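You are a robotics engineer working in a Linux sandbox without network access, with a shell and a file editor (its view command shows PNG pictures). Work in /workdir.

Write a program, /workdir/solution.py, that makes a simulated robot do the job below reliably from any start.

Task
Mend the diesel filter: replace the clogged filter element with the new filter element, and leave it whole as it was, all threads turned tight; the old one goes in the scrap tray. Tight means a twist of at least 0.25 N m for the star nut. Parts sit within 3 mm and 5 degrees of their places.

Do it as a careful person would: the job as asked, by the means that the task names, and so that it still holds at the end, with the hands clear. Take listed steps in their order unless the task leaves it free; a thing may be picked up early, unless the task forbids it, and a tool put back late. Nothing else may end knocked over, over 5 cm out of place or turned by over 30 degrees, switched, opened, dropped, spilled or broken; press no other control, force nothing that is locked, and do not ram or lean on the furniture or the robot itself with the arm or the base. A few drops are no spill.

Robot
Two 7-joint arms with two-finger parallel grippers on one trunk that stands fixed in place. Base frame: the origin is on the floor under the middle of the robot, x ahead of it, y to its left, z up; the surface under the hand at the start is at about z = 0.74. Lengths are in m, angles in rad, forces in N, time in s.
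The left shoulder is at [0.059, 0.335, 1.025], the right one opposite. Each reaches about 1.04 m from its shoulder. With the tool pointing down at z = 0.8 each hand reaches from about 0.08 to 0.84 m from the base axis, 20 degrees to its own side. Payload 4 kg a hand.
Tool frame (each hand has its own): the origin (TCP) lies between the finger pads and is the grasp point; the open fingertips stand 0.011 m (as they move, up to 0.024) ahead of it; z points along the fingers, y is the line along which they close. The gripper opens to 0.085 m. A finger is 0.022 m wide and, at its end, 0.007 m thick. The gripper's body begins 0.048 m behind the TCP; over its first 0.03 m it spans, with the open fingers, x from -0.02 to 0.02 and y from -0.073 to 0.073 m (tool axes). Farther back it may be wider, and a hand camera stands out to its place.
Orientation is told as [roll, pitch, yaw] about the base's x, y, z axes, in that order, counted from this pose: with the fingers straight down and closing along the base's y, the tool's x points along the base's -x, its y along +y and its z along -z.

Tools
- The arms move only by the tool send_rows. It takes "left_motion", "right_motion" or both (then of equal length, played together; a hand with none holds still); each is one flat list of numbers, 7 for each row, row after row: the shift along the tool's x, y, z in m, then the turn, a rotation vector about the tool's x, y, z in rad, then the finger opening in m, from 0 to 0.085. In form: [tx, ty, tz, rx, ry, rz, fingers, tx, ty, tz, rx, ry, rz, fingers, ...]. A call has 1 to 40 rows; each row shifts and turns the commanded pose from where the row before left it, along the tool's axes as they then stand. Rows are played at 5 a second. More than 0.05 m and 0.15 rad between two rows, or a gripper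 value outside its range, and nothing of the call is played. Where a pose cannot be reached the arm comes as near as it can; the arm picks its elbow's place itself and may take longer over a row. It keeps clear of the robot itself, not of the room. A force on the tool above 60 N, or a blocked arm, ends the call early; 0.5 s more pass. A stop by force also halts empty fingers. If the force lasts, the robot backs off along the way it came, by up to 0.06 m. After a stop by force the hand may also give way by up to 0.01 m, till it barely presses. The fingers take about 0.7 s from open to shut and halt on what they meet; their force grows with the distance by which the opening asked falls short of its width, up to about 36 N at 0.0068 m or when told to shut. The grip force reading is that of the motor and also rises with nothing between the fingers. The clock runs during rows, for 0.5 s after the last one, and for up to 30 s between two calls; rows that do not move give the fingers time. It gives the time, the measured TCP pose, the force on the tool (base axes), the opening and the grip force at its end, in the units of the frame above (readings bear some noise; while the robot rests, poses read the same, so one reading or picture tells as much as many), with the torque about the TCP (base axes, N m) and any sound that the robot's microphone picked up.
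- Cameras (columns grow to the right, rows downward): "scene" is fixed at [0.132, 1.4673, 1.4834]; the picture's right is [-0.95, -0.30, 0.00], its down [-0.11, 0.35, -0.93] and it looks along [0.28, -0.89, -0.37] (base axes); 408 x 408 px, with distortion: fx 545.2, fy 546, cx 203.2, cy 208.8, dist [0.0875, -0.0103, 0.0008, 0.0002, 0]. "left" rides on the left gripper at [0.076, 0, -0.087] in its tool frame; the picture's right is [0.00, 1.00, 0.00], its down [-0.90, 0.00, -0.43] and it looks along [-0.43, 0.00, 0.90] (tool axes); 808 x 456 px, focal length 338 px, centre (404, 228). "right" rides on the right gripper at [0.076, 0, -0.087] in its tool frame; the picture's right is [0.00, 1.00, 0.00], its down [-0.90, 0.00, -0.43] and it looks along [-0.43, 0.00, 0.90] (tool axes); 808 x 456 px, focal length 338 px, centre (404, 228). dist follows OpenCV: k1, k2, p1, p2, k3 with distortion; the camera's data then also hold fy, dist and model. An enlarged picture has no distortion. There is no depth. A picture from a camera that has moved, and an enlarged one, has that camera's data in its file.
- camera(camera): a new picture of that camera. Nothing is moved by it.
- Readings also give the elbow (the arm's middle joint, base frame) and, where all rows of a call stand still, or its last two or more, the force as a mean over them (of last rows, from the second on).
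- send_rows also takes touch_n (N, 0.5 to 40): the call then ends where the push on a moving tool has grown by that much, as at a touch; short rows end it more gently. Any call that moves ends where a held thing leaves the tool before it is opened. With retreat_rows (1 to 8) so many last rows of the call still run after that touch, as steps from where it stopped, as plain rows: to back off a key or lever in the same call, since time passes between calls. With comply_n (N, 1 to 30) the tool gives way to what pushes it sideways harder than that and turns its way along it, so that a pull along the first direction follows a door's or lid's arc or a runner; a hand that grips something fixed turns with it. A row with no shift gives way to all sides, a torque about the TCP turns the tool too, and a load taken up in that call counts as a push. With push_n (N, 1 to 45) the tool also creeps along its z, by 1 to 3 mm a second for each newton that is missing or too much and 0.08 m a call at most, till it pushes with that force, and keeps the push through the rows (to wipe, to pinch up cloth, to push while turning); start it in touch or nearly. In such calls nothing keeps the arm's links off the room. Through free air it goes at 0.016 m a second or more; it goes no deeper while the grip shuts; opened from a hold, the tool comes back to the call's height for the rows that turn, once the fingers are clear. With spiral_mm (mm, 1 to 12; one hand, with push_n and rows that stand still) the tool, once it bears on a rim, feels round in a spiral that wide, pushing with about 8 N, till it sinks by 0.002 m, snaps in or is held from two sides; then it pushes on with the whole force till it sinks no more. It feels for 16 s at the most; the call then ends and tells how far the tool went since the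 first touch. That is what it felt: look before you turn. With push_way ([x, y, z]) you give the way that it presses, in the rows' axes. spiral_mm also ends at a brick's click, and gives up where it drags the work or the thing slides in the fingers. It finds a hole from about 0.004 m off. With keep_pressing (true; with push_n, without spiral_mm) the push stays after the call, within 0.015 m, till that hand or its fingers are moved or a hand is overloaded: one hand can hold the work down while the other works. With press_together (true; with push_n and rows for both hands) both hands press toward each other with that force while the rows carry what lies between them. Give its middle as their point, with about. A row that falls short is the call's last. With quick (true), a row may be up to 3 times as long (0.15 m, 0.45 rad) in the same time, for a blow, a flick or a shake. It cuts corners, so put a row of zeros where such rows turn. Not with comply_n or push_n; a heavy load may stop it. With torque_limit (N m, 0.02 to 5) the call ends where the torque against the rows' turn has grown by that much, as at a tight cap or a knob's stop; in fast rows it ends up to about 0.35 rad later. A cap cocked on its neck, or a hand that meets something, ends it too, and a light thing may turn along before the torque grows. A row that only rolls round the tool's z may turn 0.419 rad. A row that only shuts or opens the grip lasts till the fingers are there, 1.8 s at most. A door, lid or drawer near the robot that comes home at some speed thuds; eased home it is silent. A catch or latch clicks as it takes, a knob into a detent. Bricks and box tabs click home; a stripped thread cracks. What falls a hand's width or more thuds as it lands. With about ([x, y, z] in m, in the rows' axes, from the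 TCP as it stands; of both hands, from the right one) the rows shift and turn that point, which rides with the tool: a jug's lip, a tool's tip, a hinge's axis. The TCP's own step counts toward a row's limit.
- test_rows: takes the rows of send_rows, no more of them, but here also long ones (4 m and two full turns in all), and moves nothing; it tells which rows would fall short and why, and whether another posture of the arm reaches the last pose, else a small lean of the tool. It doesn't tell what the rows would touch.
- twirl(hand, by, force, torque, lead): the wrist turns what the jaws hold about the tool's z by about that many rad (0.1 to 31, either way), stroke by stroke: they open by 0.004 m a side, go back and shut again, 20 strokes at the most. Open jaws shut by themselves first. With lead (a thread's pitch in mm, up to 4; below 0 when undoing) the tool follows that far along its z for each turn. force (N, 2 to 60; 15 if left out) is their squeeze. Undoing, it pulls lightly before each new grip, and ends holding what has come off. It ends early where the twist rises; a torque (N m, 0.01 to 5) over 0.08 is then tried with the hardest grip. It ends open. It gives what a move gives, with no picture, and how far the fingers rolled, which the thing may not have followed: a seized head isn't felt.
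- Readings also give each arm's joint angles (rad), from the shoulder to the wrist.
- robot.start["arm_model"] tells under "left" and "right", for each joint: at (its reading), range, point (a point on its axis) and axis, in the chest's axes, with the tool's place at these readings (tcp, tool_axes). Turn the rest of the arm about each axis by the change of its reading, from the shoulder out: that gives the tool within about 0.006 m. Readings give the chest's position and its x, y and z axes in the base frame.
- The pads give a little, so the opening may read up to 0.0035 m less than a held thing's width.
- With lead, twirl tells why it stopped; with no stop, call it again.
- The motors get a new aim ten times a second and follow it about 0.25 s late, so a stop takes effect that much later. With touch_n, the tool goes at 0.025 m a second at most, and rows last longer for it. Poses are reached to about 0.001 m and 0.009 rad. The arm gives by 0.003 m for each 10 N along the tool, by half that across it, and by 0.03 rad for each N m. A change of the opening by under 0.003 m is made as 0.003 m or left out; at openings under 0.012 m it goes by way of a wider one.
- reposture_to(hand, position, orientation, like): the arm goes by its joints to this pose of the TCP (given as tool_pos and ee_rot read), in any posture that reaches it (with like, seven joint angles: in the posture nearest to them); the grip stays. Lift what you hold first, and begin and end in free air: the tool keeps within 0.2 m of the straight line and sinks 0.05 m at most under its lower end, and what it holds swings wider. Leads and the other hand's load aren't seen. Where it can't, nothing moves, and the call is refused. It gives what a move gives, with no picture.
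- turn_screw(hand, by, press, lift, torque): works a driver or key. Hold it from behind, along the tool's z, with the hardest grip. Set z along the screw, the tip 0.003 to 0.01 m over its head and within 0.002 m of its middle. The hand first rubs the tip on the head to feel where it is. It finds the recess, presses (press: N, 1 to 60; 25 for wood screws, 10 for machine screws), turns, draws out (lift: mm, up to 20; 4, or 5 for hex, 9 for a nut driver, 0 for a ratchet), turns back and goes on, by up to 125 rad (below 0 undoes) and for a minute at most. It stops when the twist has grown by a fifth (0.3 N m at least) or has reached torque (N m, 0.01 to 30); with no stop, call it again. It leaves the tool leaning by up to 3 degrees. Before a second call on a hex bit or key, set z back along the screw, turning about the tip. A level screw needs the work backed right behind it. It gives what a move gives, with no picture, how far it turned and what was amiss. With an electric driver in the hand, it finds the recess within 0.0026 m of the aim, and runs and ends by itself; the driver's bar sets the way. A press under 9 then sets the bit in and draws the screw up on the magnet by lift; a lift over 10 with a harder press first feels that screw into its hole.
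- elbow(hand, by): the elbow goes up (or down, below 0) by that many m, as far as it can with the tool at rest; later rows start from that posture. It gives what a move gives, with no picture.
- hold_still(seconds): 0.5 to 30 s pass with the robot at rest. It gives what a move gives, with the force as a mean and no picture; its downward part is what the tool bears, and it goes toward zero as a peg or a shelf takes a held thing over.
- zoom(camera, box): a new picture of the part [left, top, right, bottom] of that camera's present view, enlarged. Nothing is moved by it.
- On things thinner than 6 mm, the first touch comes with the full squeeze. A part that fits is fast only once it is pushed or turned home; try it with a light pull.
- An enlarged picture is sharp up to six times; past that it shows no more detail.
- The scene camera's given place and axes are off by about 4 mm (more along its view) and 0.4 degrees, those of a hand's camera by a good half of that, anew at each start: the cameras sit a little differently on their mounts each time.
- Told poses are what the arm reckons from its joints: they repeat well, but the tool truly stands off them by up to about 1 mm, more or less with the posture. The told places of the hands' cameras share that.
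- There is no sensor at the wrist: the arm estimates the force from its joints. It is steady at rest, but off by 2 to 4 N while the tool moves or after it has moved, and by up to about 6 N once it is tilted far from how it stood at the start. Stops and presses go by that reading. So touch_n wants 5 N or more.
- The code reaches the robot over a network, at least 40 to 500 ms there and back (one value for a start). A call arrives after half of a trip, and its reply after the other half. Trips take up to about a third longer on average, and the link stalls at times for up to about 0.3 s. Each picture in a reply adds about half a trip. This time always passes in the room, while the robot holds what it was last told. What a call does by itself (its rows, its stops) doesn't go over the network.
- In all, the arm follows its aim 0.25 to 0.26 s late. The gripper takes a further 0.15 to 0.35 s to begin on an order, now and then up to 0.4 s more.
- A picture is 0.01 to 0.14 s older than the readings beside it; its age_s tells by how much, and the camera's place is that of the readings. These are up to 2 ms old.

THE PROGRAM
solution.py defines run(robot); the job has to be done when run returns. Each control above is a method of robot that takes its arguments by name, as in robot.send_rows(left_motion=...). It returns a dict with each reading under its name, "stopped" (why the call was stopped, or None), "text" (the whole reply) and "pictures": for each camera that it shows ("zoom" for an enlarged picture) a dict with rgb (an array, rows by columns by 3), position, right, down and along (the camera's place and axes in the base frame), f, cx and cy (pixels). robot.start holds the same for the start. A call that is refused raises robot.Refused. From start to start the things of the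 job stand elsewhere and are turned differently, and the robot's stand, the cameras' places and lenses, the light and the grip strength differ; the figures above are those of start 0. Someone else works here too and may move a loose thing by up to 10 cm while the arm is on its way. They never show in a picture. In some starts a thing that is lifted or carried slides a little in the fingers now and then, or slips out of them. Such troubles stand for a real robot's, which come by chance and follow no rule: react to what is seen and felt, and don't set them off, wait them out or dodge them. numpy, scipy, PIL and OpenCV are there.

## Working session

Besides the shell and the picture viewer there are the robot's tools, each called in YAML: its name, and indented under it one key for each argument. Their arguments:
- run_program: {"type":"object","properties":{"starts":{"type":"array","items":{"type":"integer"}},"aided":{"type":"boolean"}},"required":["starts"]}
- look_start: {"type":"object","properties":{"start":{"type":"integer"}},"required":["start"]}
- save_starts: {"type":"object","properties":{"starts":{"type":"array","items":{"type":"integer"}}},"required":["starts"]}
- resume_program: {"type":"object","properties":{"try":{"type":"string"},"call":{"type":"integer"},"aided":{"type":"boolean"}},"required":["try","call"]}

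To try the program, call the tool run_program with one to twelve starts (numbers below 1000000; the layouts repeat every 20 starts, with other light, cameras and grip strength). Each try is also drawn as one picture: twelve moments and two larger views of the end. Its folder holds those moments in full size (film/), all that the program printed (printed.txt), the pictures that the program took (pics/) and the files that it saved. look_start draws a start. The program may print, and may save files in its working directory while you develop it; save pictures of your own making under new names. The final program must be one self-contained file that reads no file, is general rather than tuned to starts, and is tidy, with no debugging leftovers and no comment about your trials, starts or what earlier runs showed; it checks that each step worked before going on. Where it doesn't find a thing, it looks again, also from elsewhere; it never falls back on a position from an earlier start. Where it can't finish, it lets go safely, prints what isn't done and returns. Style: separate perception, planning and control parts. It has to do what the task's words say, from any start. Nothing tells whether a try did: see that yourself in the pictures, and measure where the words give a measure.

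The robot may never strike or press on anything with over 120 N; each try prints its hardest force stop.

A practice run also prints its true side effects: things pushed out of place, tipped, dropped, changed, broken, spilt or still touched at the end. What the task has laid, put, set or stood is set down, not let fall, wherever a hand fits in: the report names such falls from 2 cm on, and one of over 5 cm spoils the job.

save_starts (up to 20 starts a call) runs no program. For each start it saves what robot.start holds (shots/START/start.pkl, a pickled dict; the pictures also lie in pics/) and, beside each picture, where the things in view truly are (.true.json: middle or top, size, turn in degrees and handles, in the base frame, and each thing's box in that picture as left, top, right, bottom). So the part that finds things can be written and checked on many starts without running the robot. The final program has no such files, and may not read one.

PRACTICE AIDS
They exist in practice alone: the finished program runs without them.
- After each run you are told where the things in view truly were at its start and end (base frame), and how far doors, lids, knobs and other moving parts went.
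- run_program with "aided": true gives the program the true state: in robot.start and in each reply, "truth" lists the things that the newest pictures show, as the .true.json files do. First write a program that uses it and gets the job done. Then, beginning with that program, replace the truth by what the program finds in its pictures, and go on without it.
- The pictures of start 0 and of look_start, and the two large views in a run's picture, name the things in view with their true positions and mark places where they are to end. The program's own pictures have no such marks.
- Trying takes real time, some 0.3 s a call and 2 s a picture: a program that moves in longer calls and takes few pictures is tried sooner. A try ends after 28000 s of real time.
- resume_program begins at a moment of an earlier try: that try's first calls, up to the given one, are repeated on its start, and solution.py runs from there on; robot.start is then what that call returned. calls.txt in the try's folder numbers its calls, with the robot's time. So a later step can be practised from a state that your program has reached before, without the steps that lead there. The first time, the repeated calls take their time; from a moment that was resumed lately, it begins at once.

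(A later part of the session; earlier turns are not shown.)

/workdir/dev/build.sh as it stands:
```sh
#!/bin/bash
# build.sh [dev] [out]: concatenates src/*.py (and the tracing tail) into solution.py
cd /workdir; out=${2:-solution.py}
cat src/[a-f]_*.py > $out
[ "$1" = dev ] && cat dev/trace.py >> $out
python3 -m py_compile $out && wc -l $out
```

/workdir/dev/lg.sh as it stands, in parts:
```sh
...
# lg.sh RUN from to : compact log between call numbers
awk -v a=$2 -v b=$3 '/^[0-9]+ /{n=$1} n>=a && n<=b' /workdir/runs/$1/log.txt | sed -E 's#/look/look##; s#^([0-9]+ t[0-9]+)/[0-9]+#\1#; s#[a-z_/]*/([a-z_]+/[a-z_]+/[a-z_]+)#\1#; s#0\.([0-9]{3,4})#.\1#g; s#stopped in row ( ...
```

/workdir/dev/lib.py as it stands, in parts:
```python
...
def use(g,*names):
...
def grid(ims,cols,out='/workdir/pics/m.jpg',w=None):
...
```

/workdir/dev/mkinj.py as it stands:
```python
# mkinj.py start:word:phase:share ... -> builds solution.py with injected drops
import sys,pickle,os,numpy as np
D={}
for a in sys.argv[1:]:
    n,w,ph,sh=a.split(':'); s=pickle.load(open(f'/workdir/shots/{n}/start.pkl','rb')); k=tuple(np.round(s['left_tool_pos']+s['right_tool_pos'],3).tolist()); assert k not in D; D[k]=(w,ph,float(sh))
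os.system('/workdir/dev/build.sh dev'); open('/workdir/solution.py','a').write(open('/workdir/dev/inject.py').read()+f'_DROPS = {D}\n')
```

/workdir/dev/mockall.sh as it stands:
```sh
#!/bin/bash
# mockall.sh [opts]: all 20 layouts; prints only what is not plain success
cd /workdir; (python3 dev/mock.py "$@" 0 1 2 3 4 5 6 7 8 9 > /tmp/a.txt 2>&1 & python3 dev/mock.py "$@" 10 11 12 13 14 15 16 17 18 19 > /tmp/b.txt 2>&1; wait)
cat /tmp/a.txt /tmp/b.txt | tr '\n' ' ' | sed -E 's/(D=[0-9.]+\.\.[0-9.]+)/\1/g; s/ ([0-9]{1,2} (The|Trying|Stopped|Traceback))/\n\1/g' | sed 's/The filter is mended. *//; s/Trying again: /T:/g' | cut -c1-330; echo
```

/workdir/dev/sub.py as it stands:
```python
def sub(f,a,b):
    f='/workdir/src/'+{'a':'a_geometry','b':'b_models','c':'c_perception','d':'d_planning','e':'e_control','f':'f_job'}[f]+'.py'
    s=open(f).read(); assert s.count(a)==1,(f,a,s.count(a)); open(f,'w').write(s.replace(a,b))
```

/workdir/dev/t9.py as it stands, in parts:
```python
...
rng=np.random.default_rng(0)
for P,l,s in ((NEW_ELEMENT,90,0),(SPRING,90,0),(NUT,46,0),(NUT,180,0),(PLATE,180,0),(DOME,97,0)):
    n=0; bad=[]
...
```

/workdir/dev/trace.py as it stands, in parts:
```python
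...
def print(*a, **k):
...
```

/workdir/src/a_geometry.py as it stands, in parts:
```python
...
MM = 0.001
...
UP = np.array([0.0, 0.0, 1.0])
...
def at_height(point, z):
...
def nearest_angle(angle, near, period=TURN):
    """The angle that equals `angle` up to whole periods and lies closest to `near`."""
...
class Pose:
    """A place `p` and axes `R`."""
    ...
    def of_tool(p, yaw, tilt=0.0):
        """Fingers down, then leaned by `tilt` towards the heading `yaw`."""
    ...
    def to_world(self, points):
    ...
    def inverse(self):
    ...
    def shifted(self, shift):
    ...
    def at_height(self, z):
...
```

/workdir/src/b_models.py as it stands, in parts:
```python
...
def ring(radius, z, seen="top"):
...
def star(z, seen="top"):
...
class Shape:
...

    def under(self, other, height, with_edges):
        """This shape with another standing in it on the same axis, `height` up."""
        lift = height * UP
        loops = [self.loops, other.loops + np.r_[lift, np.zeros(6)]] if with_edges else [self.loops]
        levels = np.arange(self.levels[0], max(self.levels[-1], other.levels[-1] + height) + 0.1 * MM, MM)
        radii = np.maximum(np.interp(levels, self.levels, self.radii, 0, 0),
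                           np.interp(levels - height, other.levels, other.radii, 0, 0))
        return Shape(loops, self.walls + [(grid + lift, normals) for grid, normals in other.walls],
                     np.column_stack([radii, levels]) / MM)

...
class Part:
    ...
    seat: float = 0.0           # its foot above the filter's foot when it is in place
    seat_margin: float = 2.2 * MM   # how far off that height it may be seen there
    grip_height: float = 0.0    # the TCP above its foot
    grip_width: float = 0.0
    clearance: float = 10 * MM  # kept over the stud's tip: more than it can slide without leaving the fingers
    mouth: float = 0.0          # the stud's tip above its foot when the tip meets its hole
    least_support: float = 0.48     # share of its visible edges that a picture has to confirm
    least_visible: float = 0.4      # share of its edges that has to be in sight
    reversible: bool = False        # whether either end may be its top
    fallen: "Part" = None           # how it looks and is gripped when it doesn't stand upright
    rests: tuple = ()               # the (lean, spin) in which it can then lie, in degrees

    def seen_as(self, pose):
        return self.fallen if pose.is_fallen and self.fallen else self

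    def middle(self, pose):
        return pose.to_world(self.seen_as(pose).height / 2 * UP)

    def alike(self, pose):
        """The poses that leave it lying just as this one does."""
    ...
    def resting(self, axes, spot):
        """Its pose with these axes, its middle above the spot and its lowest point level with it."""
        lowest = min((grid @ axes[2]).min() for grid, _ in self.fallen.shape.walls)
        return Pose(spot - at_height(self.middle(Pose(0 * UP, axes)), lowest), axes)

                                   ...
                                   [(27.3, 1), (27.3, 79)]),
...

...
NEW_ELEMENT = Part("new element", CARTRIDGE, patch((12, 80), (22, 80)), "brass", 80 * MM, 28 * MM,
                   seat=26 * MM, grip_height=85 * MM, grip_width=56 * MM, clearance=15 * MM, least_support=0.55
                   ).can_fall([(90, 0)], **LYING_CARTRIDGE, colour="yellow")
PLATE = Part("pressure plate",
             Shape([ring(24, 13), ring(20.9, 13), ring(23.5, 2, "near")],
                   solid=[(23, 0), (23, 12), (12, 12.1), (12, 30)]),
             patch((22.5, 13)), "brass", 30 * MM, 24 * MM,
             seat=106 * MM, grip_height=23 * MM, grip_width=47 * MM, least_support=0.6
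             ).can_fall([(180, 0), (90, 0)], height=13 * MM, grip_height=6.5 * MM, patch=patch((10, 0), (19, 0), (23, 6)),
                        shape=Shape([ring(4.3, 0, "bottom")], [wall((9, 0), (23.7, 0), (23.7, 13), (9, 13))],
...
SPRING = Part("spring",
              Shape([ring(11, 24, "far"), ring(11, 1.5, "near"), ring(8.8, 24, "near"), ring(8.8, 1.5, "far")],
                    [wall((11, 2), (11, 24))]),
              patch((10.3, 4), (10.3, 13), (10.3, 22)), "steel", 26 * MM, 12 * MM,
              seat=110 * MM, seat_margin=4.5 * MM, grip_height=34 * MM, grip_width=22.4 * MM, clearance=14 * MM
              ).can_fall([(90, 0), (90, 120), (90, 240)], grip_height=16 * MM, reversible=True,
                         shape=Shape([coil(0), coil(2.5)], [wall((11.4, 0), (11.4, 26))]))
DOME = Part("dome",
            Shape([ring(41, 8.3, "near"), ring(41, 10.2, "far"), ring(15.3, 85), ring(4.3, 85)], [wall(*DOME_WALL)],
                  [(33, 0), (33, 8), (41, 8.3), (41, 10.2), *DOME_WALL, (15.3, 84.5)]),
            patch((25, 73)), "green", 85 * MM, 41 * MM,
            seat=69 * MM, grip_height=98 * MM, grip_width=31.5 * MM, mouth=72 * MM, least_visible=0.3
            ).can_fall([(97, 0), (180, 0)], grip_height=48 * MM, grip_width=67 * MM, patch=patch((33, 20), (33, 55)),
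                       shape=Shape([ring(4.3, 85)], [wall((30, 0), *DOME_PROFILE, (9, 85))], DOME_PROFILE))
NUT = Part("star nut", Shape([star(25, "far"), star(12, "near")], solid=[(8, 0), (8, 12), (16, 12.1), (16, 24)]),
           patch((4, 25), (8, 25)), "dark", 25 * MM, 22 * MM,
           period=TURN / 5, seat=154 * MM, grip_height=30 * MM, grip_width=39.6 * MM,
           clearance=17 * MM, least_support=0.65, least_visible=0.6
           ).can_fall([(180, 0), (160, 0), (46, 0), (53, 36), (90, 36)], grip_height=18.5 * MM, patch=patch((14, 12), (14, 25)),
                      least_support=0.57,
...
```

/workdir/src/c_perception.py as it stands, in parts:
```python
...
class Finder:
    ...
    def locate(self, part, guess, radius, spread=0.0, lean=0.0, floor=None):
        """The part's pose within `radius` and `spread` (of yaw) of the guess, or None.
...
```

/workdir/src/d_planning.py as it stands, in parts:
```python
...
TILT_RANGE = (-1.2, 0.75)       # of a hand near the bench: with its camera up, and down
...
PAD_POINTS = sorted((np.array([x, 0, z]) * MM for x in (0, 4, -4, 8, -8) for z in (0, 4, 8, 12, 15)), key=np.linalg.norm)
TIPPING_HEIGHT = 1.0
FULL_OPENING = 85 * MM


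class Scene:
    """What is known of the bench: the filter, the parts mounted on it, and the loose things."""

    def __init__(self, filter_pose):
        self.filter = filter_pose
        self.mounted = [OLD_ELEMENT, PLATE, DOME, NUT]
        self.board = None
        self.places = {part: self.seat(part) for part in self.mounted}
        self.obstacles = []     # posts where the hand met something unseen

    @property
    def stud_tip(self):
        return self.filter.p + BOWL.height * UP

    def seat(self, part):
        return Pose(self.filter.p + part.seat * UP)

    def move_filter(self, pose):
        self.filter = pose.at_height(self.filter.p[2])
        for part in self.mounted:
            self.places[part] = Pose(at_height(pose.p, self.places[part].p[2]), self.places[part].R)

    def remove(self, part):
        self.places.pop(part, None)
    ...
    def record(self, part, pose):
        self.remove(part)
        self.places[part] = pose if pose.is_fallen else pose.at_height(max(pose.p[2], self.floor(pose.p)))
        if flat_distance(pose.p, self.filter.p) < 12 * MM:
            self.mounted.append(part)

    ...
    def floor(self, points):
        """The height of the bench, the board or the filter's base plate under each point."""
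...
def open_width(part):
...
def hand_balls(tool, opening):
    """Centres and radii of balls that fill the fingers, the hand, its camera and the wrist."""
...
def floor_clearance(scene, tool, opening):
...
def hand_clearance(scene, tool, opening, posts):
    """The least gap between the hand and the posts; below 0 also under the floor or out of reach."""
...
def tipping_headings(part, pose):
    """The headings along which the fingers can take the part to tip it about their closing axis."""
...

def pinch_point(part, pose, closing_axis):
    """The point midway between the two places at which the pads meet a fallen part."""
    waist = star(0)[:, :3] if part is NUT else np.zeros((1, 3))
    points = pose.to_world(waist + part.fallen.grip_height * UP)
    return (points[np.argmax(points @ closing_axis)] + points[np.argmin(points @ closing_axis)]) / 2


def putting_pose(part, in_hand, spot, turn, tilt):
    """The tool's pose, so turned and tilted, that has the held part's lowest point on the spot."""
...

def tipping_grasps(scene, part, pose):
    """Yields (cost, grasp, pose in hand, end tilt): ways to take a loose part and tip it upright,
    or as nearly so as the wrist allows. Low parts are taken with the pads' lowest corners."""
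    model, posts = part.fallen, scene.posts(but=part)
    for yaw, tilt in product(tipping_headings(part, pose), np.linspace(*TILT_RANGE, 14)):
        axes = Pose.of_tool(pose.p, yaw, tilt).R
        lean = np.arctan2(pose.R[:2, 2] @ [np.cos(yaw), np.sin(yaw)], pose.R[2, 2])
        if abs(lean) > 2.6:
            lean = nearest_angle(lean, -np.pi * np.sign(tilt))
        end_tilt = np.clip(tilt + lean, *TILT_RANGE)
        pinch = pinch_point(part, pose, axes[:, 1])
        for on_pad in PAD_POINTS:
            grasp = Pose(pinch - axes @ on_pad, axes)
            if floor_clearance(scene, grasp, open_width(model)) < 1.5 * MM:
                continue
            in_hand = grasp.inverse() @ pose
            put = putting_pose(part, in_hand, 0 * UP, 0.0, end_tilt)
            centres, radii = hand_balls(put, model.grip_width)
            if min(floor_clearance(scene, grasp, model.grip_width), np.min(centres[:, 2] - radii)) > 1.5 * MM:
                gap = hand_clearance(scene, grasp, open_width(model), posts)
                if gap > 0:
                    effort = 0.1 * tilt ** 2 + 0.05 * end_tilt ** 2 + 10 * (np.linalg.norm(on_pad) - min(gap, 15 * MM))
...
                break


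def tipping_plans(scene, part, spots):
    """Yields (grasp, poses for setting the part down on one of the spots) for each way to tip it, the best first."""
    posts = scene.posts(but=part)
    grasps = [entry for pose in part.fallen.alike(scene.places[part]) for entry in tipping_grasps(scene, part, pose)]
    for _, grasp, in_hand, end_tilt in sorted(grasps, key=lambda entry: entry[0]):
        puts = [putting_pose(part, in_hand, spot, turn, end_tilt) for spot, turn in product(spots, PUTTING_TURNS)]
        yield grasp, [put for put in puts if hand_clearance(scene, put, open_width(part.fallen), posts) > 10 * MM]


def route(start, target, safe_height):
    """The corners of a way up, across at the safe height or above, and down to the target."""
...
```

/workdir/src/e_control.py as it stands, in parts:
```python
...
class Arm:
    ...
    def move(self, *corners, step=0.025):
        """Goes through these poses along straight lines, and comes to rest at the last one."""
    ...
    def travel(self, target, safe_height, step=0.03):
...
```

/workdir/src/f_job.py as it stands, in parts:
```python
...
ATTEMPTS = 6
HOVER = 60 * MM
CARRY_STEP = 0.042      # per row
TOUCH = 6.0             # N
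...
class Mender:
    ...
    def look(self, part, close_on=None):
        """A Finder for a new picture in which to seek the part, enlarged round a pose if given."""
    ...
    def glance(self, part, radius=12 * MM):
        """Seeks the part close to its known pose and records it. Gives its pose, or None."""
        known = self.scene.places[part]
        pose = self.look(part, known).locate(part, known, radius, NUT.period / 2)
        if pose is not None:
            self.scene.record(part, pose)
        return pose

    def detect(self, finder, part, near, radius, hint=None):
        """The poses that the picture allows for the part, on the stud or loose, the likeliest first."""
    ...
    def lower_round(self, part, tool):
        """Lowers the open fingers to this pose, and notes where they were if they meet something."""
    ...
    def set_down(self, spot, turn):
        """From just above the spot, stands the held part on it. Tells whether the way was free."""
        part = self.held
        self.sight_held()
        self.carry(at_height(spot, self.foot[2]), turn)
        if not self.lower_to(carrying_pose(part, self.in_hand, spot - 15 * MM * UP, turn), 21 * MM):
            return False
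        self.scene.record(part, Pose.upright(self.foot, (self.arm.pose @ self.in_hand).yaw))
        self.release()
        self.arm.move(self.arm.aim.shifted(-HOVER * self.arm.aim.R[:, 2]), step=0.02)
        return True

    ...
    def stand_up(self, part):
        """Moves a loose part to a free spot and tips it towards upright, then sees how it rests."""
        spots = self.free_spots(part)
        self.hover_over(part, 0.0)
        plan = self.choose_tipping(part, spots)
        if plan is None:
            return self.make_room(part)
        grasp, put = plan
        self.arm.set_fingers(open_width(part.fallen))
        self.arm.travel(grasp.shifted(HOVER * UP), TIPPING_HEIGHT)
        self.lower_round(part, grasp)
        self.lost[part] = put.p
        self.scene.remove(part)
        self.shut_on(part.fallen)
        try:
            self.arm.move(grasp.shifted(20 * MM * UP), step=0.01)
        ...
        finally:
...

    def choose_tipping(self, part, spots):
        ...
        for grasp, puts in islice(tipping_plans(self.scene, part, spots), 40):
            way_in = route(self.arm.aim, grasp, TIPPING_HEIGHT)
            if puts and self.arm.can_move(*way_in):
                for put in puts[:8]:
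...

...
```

```bash
cd /workdir/dev; grep -n "grip_height" ../src/*.py | cut -c1-170; python3 - <<'E'
from sub import sub
sub('b','''    reversible: bool = False        # whether either end may be its top
''','''    waists: tuple = ()              # the heights at which it can be pinched when it has fallen
    reversible: bool = False        # whether either end may be its top
''')
sub('b','grip_height=52 * MM, reversible','waists=(52,), reversible')
sub('b','height=13 * MM, grip_height=6.5 * MM,','height=13 * MM, waists=(6.5,),')
sub('b','grip_height=16 * MM, reversible','waists=(16,), reversible')
sub('b','grip_height=48 * MM, grip_width=67','waists=(48, 30), grip_width=67')
sub('b','grip_height=18.5 * MM,','waists=(18.5,),')
sub('b','seat_margin=4.5 * MM','seat_margin=8 * MM')
sub('b','''        lowest = min((grid @ axes[2]).min() for grid, _ in self.fallen.shape.walls)
''','''        lowest = np.min(self.fallen.shape.skin @ axes[2])
''')
sub('b','''    def under(self, other, height, with_edges):''','''    @property
    def skin(self):
        """Points all over the walls."""
        return np.vstack([grid.reshape(-1, 3) for grid, _ in self.walls])

    def under(self, other, height, with_edges):''')
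sub('d','''        self.remove(part)
        self.places[part] = pose if pose.is_fallen else pose.at_height(max(pose.p[2], self.floor(pose.p)))
''','''        """Notes where a part is. It can't lie lower than the floor under it."""
        self.remove(part)
        points = pose.to_world(part.fallen.shape.skin if pose.is_fallen else [0 * UP])
        self.places[part] = pose.shifted(max(self.floor(points).min() - points[:, 2].min(), 0) * UP)
''')
sub('f','''        """Seeks the part close to its known pose and records it. Gives its pose, or None."""
        known = self.scene.places[part]
        pose = self.look(part, known).locate(part, known, radius, NUT.period / 2)
        if pose is not None:
            self.scene.record(part, pose)
        return pose
''','''        """Seeks the part close to its known pose and records it. Gives its pose, or None."""
        known = self.scene.places[part]
        pose = self.look(part, known).locate(part, known, radius, NUT.period / 2)
        if pose is None:
            return None
        self.scene.record(part, pose)
        return self.scene.places[part]
''')
sub('d','''def pinch_point(part, pose, closing_axis):
    """The point midway between the two places at which the pads meet a fallen part."""
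    waist = star(0)[:, :3] if part is NUT else np.zeros((1, 3))
    points = pose.to_world(waist + part.fallen.grip_height * UP)
''','''def pinch_point(part, pose, waist, closing_axis):
    """The point midway between the two places at which the pads meet a fallen part."""
    points = pose.to_world((star(0)[:, :3] if part is NUT else np.zeros((1, 3))) + waist * MM * UP)
''')
s=open('/workdir/src/d_planning.py').read()
a=s.index('def tipping_grasps'); b=s.index('def tipping_plans')
sub('d',s[a:b],'''def drawn_back(tool):
    return tool.shifted(-HOVER * tool.R[:, 2])


def fits_hand(model, in_hand):
    """Whether the open hand can come over the fallen part without meeting it with the palm or a finger."""
    x, y, z = in_hand.to_world(model.shape.skin).T
    in_fingers_way = (abs(x) < 13 * MM) & (abs(y) > open_width(model) / 2 - 3 * MM) & (z < 15 * MM)
    return z.min() > -46 * MM and not in_fingers_way.any()


def tipping_grasps(scene, part, pose):
    """Yields (cost, grasp, pose in hand, end tilt): ways to take a loose part and tip it upright,
    or as nearly so as the wrist allows. Low parts are taken with the pads' lowest corners."""
    model, posts = part.fallen, scene.posts(but=part)
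    for yaw, tilt, waist in product(tipping_headings(part, pose), np.linspace(*TILT_RANGE, 14), model.waists):
        axes = Pose.of_tool(pose.p, yaw, tilt).R
        lean = np.arctan2(pose.R[:2, 2] @ [np.cos(yaw), np.sin(yaw)], pose.R[2, 2])
        if abs(lean) > 2.6:
            lean = nearest_angle(lean, -np.pi * np.sign(tilt))
        end_tilt = np.clip(tilt + lean, *TILT_RANGE)
        pinch = pinch_point(part, pose, waist, axes[:, 1])
        for on_pad in PAD_POINTS:
            grasp = Pose(pinch - axes @ on_pad, axes)
            if floor_clearance(scene, grasp, open_width(model)) < 1.5 * MM:
                continue
            in_hand = grasp.inverse() @ pose
            put = putting_pose(part, in_hand, 0 * UP, 0.0, end_tilt)
            centres, radii = hand_balls(put, model.grip_width)
            if min(floor_clearance(scene, grasp, model.grip_width), np.min(centres[:, 2] - radii)) > 1.5 * MM:
                gap = min(hand_clearance(scene, tool, open_width(model), posts) for tool in (grasp, drawn_back(grasp)))
                if gap > 0 and fits_hand(model, in_hand):
                    effort = 0.1 * tilt ** 2 + 0.05 * end_tilt ** 2 + 10 * (np.linalg.norm(on_pad) - min(gap, 15 * MM))
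                    yield (put @ in_hand).lean + abs(in_hand.R[1, 2]) + effort, grasp, in_hand, end_tilt
                break


''')
sub('f','HOVER = 60 * MM\n','')
sub('d','TIPPING_HEIGHT = 1.0\n','TIPPING_HEIGHT = 1.0\nHOVER = 60 * MM\n')
sub('f','''self.arm.move(self.arm.aim.shifted(-HOVER * self.arm.aim.R[:, 2]), step=0.02)''','''self.arm.move(drawn_back(self.arm.aim), step=0.02)''')
sub('f','''        self.arm.travel(grasp.shifted(HOVER * UP), TIPPING_HEIGHT)
        self.lower_round(part, grasp)
''','''        self.arm.travel(drawn_back(grasp).shifted(30 * MM * UP), TIPPING_HEIGHT)
        self.lower_round(part, drawn_back(grasp))
        self.lower_round(part, grasp)
''')
sub('f','''            way_in = route(self.arm.aim, grasp, TIPPING_HEIGHT)
''','''            way_in = [*route(self.arm.aim, drawn_back(grasp), TIPPING_HEIGHT), grasp]
''')
E
sed -i 's/(PLATE,180,0),(DOME,97,0))/(PLATE,180,0),(DOME,97,0),(DOME,180,0))/' t9.py; time python3 t9.py; cat > t10.py <<'E'
from lib import *
use(globals(),'a','b','c','d')
for P,l,s in ((DOME,180,0),(DOME,97,0),(NEW_ELEMENT,90,0),(PLATE,180,0),(NUT,46,0),(NUT,180,0),(SPRING,90,0)):
    sc=Scene(Pose([.585,.07,.752])); sc.board=Pose([.655,.07,.74]); sc.remove(P)
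    pose=P.resting(Rotation.from_euler('zy',(s,l),degrees=True).as_matrix(),np.array([.38,.15,.74]))
    G=sorted([e for q in P.fallen.alike(pose) for e in tipping_grasps(sc,P,q)],key=lambda e:e[0])
    print(P.name,l,len(G),[(round(c,2),round(float(np.pi-g.lean),2),round(float(e),2),(-h.p@h.R*1e3).round().tolist()) for c,g,h,e in G[:40:13]])
E
python3 t10.py | sed 's/np.float64//g'
```

```text
../src/b_models.py:121:    grip_height: float = 0.0    # the TCP above its foot
../src/b_models.py:163:                       patch=patch((27, 20), (27, 60)), grip_height=52 * MM, reversible=True)
../src/b_models.py:175:                   seat=26 * MM, grip_height=77 * MM, grip_width=56 * MM, clearance=26 * MM, least_support=0.55
../src/b_models.py:178:                   seat=26 * MM, grip_height=85 * MM, grip_width=56 * MM, clearance=15 * MM, least_support=0.55
../src/b_models.py:184:             seat=106 * MM, grip_height=23 * MM, grip_width=47 * MM, least_support=0.6
../src/b_models.py:185:             ).can_fall([(180, 0), (90, 0)], height=13 * MM, grip_height=6.5 * MM, patch=patch((10, 0), (19, 0), (23, 6)),
../src/b_models.py:192:              seat=110 * MM, seat_margin=4.5 * MM, grip_height=34 * MM, grip_width=22.4 * MM, clearance=14 * MM
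../src/b_models.py:193:              ).can_fall([(90, 0), (90, 120), (90, 240)], grip_height=16 * MM, reversible=True,
../src/b_models.py:199:            seat=69 * MM, grip_height=98 * MM, grip_width=31.5 * MM, mouth=72 * MM, least_visible=0.3
../src/b_models.py:200:            ).can_fall([(97, 0), (180, 0)], grip_height=48 * MM, grip_width=67 * MM, patch=patch((33, 20), (33, 55)),
../src/b_models.py:204:           period=TURN / 5, seat=154 * MM, grip_height=30 * MM, grip_width=39.6 * MM,
../src/b_models.py:206:           ).can_fall([(180, 0), (160, 0), (46, 0), (53, 36), (90, 36)], grip_height=18.5 * MM, patch=patch((14, 12), (14, 25)),
../src/c_perception.py:319:        middle = part.grip_height * UP
../src/d_planning.py:169:    tool = tool_over(part, pose.to_world(part.grip_height * UP), turn)
../src/d_planning.py:236:    points = pose.to_world(waist + part.fallen.grip_height * UP)
../src/d_planning.py:301:    tool = tool_over(part, scene.stud_tip + (part.clearance + part.grip_height) * UP, turn)
../src/f_job.py:543:        if abs(self.arm.aim.p[2] - pose.p[2] - NUT.grip_height) > 2 * MM:
../src/f_job.py:544:            self.arm.move(self.arm.aim.at_height(pose.p[2] + NUT.grip_height))
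new element 90 0 / 40 
spring 90 2 / 40 [  -6. -101.] az201 0; [60. 12.] az84 0
star nut 46 3 / 40 [ 44. -80.] az27 0; [ 46. -73.] az226 0; [-37. -54.] az154 0
star nut 180 5 / 40 [ 81. -51.] az310 0; [95. 65.] az258 0; [95. 15.] az344 0; [ 90. -45.] az204 0; [84. 15.] az355 0
pressure plate 180 1 / 40 [-47.  48.] az178 0
dome 97 1 / 40 [145. -61.] az64 0
dome 180 40 / 40 [-126.   13.] az225 0; [-52. 173.] az63 0; [-23. 142.] az120 0; [ 31. 212.] az198 0; [94. 97.] az95 0; [-49. 133.] az314 0; [169. -31.] az13 0; [ 87. 129.] az347 0; [-240.  154.] az41 0; [111. -52.] az333 0; [-248.  219.] az159 0; [  6. 166.] az249 0; [ 31. 262.] az325 0; [115.  32.] az341 0; [96. 41.] az358 0; [108. 196.] az331 0; [-196.  143.] az11 0; [ 14. 195.] az18 0; [ 23. 125.] az23 0; [-44. 156.] az351 0; [-144.   67.] az2 0; [-132.   89.] az115 0; [-172.   47.] az356 0; [165.  -7.] az288 0; [-147.   44.] az237 0; [ 15. 128.] az31 0; [-275.  140.] az169 0; [ 71. 218.] az72 0; [ 86. -25.] az261 0; [ 46. 118.] az256 0; [ 87. -86.] az346 0; [85. -9.] az75 0; [  9. 130.] az329 0; [-23. 199.] az17 0; [-135.  102.] az187 0; [-206.   63.] az3 0; [183.  32.] az83 0; [85. 44.] az185 0; [-39. 188.] az276 0; [ 32. 145.] az206 0
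dome 180 0 []
dome 97 63 [((-0.05), 0.6, -1.09, [0.0, -0.0, 30.0]), ((0.27), 0.75, 0.75, [0.0, 0.0, 48.0]), ((0.45), 0.15, -1.2, [0.0, 0.0, 48.0]), ((0.58), 0.0, -1.2, [0.0, -0.0, 48.0])]
new element 90 68 [((-0.07), 0.45, -1.12, [-0.0, -0.0, 52.0]), ((0.42), 0.3, -1.2, [0.0, -0.0, 52.0]), ((0.55), 0.15, 0.75, [-0.0, -0.0, 52.0]), ((0.7), 0.3, 0.75, [-0.0, -0.0, 52.0])]
pressure plate 180 99 [((1.34), 0.75, -1.2, [-4.0, 3.0, -10.0]), ((1.47), 0.6, -1.2, [-1.0, -2.0, -10.0]), ((1.6), 0.45, -1.2, [-1.0, 0.0, -10.0]), ((1.74), 0.3, -1.2, [-1.0, -3.0, -10.0])]
star nut 46 87 [((-0.05), 0.3, 0.5, [0.0, 0.0, 26.0]), ((0.32), 0.3, 0.75, [-3.0, 0.0, 22.0]), ((0.49), 0.0, -0.77, [-2.0, 0.0, 24.0]), ((0.56), 0.45, -1.2, [-4.0, -1.0, 21.0])]
star nut 180 15 [((1.38), 1.2, 0.75, [6.0, -4.0, 6.0]), ((1.62), 0.9, 0.75, [-1.0, -3.0, 3.0])]
spring 90 101 [((0.08), 0.45, -1.12, [-14.0, -0.0, 23.0]), ((0.75), 0.3, -1.2, [-14.0, -0.0, 20.0]), ((0.98), 0.15, 0.75, [-12.0, -0.0, 18.0]), ((1.0), 1.05, 0.52, [-13.0, 3.0, 22.0])]
real	1m16.697s
user	1m16.579s
sys	0m0.148s
```

```bash
cd /workdir/dev; python3 - <<'E'
from sub import sub
sub('d','''    for yaw, tilt, waist in product(tipping_headings(part, pose), np.linspace(*TILT_RANGE, 14), model.waists):''','''    for yaw, tilt in product(tipping_headings(part, pose), np.linspace(*TILT_RANGE, 14)):''')
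sub('d','''        pinch = pinch_point(part, pose, waist, axes[:, 1])
        for on_pad in PAD_POINTS:
            grasp = Pose(pinch - axes @ on_pad, axes)
            if floor_clearance(scene, grasp, open_width(model)) < 1.5 * MM:
                continue
            in_hand = grasp.inverse() @ pose
''','''        for on_pad, pinch in product(PAD_POINTS, [pinch_point(part, pose, waist, axes[:, 1]) for waist in model.waists]):
            grasp = Pose(pinch - axes @ on_pad, axes)
            in_hand = grasp.inverse() @ pose
            if floor_clearance(scene, grasp, open_width(model)) < 1.5 * MM or not fits_hand(model, in_hand):
                continue
''')
sub('d','''if gap > 0 and fits_hand(model, in_hand):''','''if gap > 0:''')
E
time python3 t10.py | sed 's/np.float64//g'; time python3 t9.py | cut -c1-200
```

```text
dome 180 55 [((1.25), 0.75, -1.2, [-5.0, 3.0, 35.0]), ((1.38), 0.6, -1.2, [-7.0, -0.0, 35.0]), ((1.51), 0.9, 0.75, [-2.0, 5.0, 31.0]), ((1.66), 0.75, 0.75, [2.0, -6.0, 35.0])]
dome 97 74 [((-0.04), 0.6, -1.09, [0.0, -0.0, 48.0]), ((0.33), 0.75, 0.75, [0.0, 0.0, 48.0]), ((0.58), 0.45, -1.2, [1.0, 1.0, 52.0]), ((0.67), 0.15, 0.75, [0.0, 0.0, 48.0])]
new element 90 86 [((-0.07), 0.45, -1.12, [-0.0, -0.0, 52.0]), ((0.42), 0.3, -1.2, [0.0, -0.0, 52.0]), ((0.55), 0.15, 0.75, [-0.0, -0.0, 52.0]), ((0.7), 0.3, 0.75, [-0.0, -0.0, 52.0])]
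pressure plate 180 99 [((1.34), 0.75, -1.2, [-4.0, 3.0, -10.0]), ((1.47), 0.6, -1.2, [-1.0, -2.0, -10.0]), ((1.6), 0.45, -1.2, [-1.0, 0.0, -10.0]), ((1.74), 0.3, -1.2, [-1.0, -3.0, -10.0])]
star nut 46 87 [((-0.05), 0.3, 0.5, [0.0, 0.0, 26.0]), ((0.32), 0.3, 0.75, [-3.0, 0.0, 22.0]), ((0.49), 0.0, -0.77, [-2.0, 0.0, 24.0]), ((0.56), 0.45, -1.2, [-4.0, -1.0, 21.0])]
star nut 180 15 [((1.38), 1.2, 0.75, [6.0, -4.0, 6.0]), ((1.62), 0.9, 0.75, [-1.0, -3.0, 3.0])]
spring 90 103 [((0.08), 0.45, -1.12, [-14.0, -0.0, 23.0]), ((0.75), 0.3, -1.2, [-14.0, -0.0, 20.0]), ((0.98), 0.15, 0.75, [-12.0, -0.0, 18.0]), ((1.0), 1.05, 0.52, [-13.0, 3.0, 22.0])]
new element 90 0 / 40 
spring 90 2 / 40 [  -6. -101.] az201 0; [60. 12.] az84 0
star nut 46 3 / 40 [ 44. -80.] az27 0; [ 46. -73.] az226 0; [-37. -54.] az154 0
star nut 180 5 / 40 [ 81. -51.] az310 0; [95. 65.] az258 0; [95. 15.] az344 0; [ 90. -45.] az204 0; [84. 15.] az355 0
pressure plate 180 1 / 40 [-47.  48.] az178 0
dome 97 0 / 40 
dome 180 3 / 40 [ 86. -25.] az261 0; [ 87. -86.] az346 0; [85. -9.] az75 0
real	0m3.436s
user	0m3.550s
sys	0m0.044s

real	1m55.747s
user	1m55.865s
sys	0m0.048s
```

```bash
cd /workdir; grep -c fits_hand src/d_planning.py; dev/mockall.sh slip=0.15 mover=0.01 seed=2 | cut -c1-230; python3 dev/mkinj.py 46:new:stud:0.3 76:plate:park:0.5 79:plate:stud:0.25 50:dome:stud:0.45 51:dome:park:0.6 52:dome:stud:0.7 53:dome:park:0.3 54:plate:stud:0.7 55:nut:stud:0.3 56:new:stud:0.75 57:plate:park:0.15 59:clogged:scrap:0.15
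```

```text
2
0 T:a part slipped out of the fingers. T:a part slipped out of the fingers. ok=True twist=0.55 sim=608 calls=[296, 82] cpu=7 D=0.412..0.715 slip clogged element fell 0.022
1 T:a part slipped out of the fingers. T:a part slipped out of the fingers. T:a part slipped out of the fingers. T:a part slipped out of the fingers. ok=True twist=0.61 sim=664 calls=[333, 97] cpu=7 D=0.438..0.714 slip new element
2 T:a part slipped out of the fingers. ok=True twist=0.50 sim=562 calls=[269, 75] cpu=6 D=0.436..0.713
3 ok=True twist=0.55 sim=539 calls=[251, 69] cpu=7 D=0.366..0.713
4 T:a part slipped out of the fingers. T:a part slipped out of the fingers. ok=True twist=0.61 sim=596 calls=[291, 82] cpu=8 D=0.475..0.726 slip pressure plate fell 0.022
5 T:a part slipped out of the fingers. T:a part slipped out of the fingers. ok=True twist=0.55 sim=597 calls=[287, 80] cpu=6 D=0.419..0.714
6 T:a part slipped out of the fingers. ok=True twist=0.66 sim=584 calls=[279, 76] cpu=6 D=0.425..0.713
7 T:a part slipped out of the fingers. ok=True twist=0.55 sim=568 calls=[268, 73] cpu=6 D=0.442..0.715 slip pressure plate fell 0.062
8 ok=True twist=0.61 sim=541 calls=[248, 66] cpu=6 D=0.421..0.684
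9 T:a part slipped out of the fingers. T:a part slipped out of the fingers. T:a part slipped out of the fingers. ok=True twist=0.55 sim=645 calls=[309, 85] cpu=7 D=0.464..0.715 slip star nut fell 0.061
10 T:a part slipped out of the fingers. T:a part slipped out of the fingers. ok=True twist=0.61 sim=600 calls=[293, 82] cpu=7 D=0.463..0.715 slip dome fell 0.062 slip new element fell 0.054
11 T:a part slipped out of the fingers. T:a part slipped out of the fingers. T:a part slipped out of the fingers. ok=True twist=0.55 sim=629 calls=[311, 90] cpu=8 D=0.469..0.715
12 ok=True twist=0.61 sim=539 calls=[248, 66] cpu=6 D=0.472..0.726
13 T:a part slipped out of the fingers. T:a part slipped out of the fingers. T:a part slipped out of the fingers. ok=True twist=0.72 sim=640 calls=[311, 85] cpu=9 D=0.505..0.715 slip dome fell 0.025 slip star nut fell 0.060
14 T:a part slipped out of the fingers. T:a part slipped out of the fingers. ok=True twist=0.66 sim=606 calls=[292, 82] cpu=7 D=0.513..0.715
15 T:a part slipped out of the fingers. T:a part slipped out of the fingers. ok=True twist=0.72 sim=608 calls=[289, 79] cpu=6 D=0.430..0.713
16 ok=True twist=0.55 sim=538 calls=[247, 66] cpu=5 D=0.487..0.715
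17 T:a part slipped out of the fingers. ok=True twist=0.50 sim=563 calls=[265, 72] cpu=6 D=0.421..0.683 slip pressure plate fell 0.029
18 T:a part slipped out of the fingers. T:a part slipped out of the fingers. T:a part slipped out of the fingers. ok=True twist=0.55 sim=631 calls=[311, 90] cpu=7 D=0.409..0.715 slip clogged element fell 0.024 hand near new elemen
19 T:the new element isn't between the fingers. T:the new element isn't between the fingers. T:the new element isn't between the fingers. T:the new element isn't between the fingers. T:the new element isn't between the fingers. St

1954 solution.py
```

```bash
cd /workdir; grep -n "\*\*\*\|>>>" /tmp/m/19/log.txt | cut -c1-120; n=$(grep -n ">>>" /tmp/m/19/log.txt | head -1 | cut -d: -f1); sed -n $((n-14)),$((n+3))p /tmp/m/19/log.txt | sed -E 's#[a-z_/]*/([a-z_]+/[a-z_]+/[a-z_]+)#\1#' | cut -c1-150; grep "park/set_down/release" /tmp/m/19/log.txt | sed -E 's/.* p ([^ ]+) ([^ ]+) .*/\1,\2/'
```

```text
119:*** moved new element [0.4435476 0.2284132 0.74     ]
195:>>> Trying again: the new element isn't between the fingers.
215:>>> Trying again: the new element isn't between the fingers.
235:>>> Trying again: the new element isn't between the fingers.
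255:>>> Trying again: the new element isn't between the fingers.
275:>>> Trying again: the new element isn't between the fingers.
295:>>> Stopped: the new element isn't between the fingers. Not done: fit the new element; fit the pressure plate; see t
      locate new element 0.0s 0.4442 0.2282 0.7398 yaw -0.0 lean 0.0 moved 0.6 0.1 -12.2 m 1 
      locate new element 0.0s 0.4440 0.2285 0.7408 yaw -0.0 lean 0.0 moved 0.4 0.4 0.8 m 1 
126 t282/65 hover_over/travel/move 2  p 0.4444 0.2282 0.9749 r 0.000 -0.000 2.871 F 0.0 0.0 0.0 Mz 0.37 w 0.078 j7 -0.124 j13 0.3 0.0
127 zoom #36 glance/look/look
      locate new element 0.0s NONE near 0.4442 0.2282 0.7520 
128 camera #37 scan/look/look
      locate new element 0.0s 0.4432 0.2286 0.7395 yaw -0.0 lean 0.0 moved -0.9 0.4 -12.5 m 1 
129 zoom #38 scan/look/look
      locate new element 0.0s 0.4435 0.2287 0.7403 yaw -0.0 lean 0.0 moved 0.2 0.2 -11.7 m 1 
      locate new element 0.0s 0.4436 0.2275 0.7400 yaw -0.0 lean 0.0 moved 0.4 -1.1 0.6 m 1 
130 t285/65 grasp/travel/move 6  p 0.4436 0.2287 0.8669 r 0.000 -0.000 2.872 F 0.0 0.0 0.0 Mz 0.22 w 0.078 j7 -0.124 j13 0.3 0.0
131 t287/65 lower_round/lower_to/feel 8 {'touch_n': 6.0} p 0.4436 0.2287 0.8369 r 0.000 -0.000 2.872 F 0.0 0.0 0.0 Mz -0.01 w 0.078 j7 -0.124 j13 0.3 
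132 zoom #39 glance/look/look
      locate new element 0.0s NONE near 0.4435 0.2287 0.7520 
>>> Trying again: the new element isn't between the fingers.
133 t289/65 regroup/set_fingers 1  p 0.4436 0.2287 0.8369 r 0.000 -0.000 2.872 F 0.0 0.0 0.0 Mz 0.11 w 0.085 j7 -0.124 j13 0.3 0.0
134 t290/65 regroup/wait hold_still {'seconds': 1.0} p 0.4436 0.2287 0.8369 r 0.000 -0.000 2.872 F 0.0 0.0 0.0 Mz 0.08 w 0.085 j7 -0.124 j13 0.3 0.0
135 t293/65 regroup/rise_to/move 7  p 0.4436 0.2287 0.9699 r 0.000 -0.000 2.872 F 0.0 0.0 0.0 Mz -0.01 w 0.085 j7 -0.124 j13 0.3 0.0
0.5834,0.1982
0.3735,0.0205
0.5448,0.3098
```

```bash
cd /workdir/dev; python3 - <<'E'
from sub import sub
sub('d','''else [0 * UP])''','''else ring(part.radius / MM, 0)[:, :3])''')
E
cd ..; python3 dev/mock.py slip=0.15 mover=0.01 seed=2 19 3 | cut -c1-200;  python3 dev/mkinj.py 46:new:stud:0.3 76:plate:park:0.5 79:plate:stud:0.25 50:dome:stud:0.45 51:dome:park:0.6 52:dome:stud:0.7 53:dome:park:0.3 54:plate:stud:0.7 55:nut:stud:0.3 56:new:stud:0.75 57:plate:park:0.15 59:clogged:scrap:0.15
```

```text
19 Trying again: a part slipped out of the fingers.
The filter is mended.
   ok=True twist=0.61 sim=582 calls=[279, 76] cpu=6 D=0.414..0.713 slip dome fell 0.062
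3 The filter is mended.
   ok=True twist=0.55 sim=539 calls=[251, 69] cpu=6 D=0.366..0.713
1954 solution.py
```

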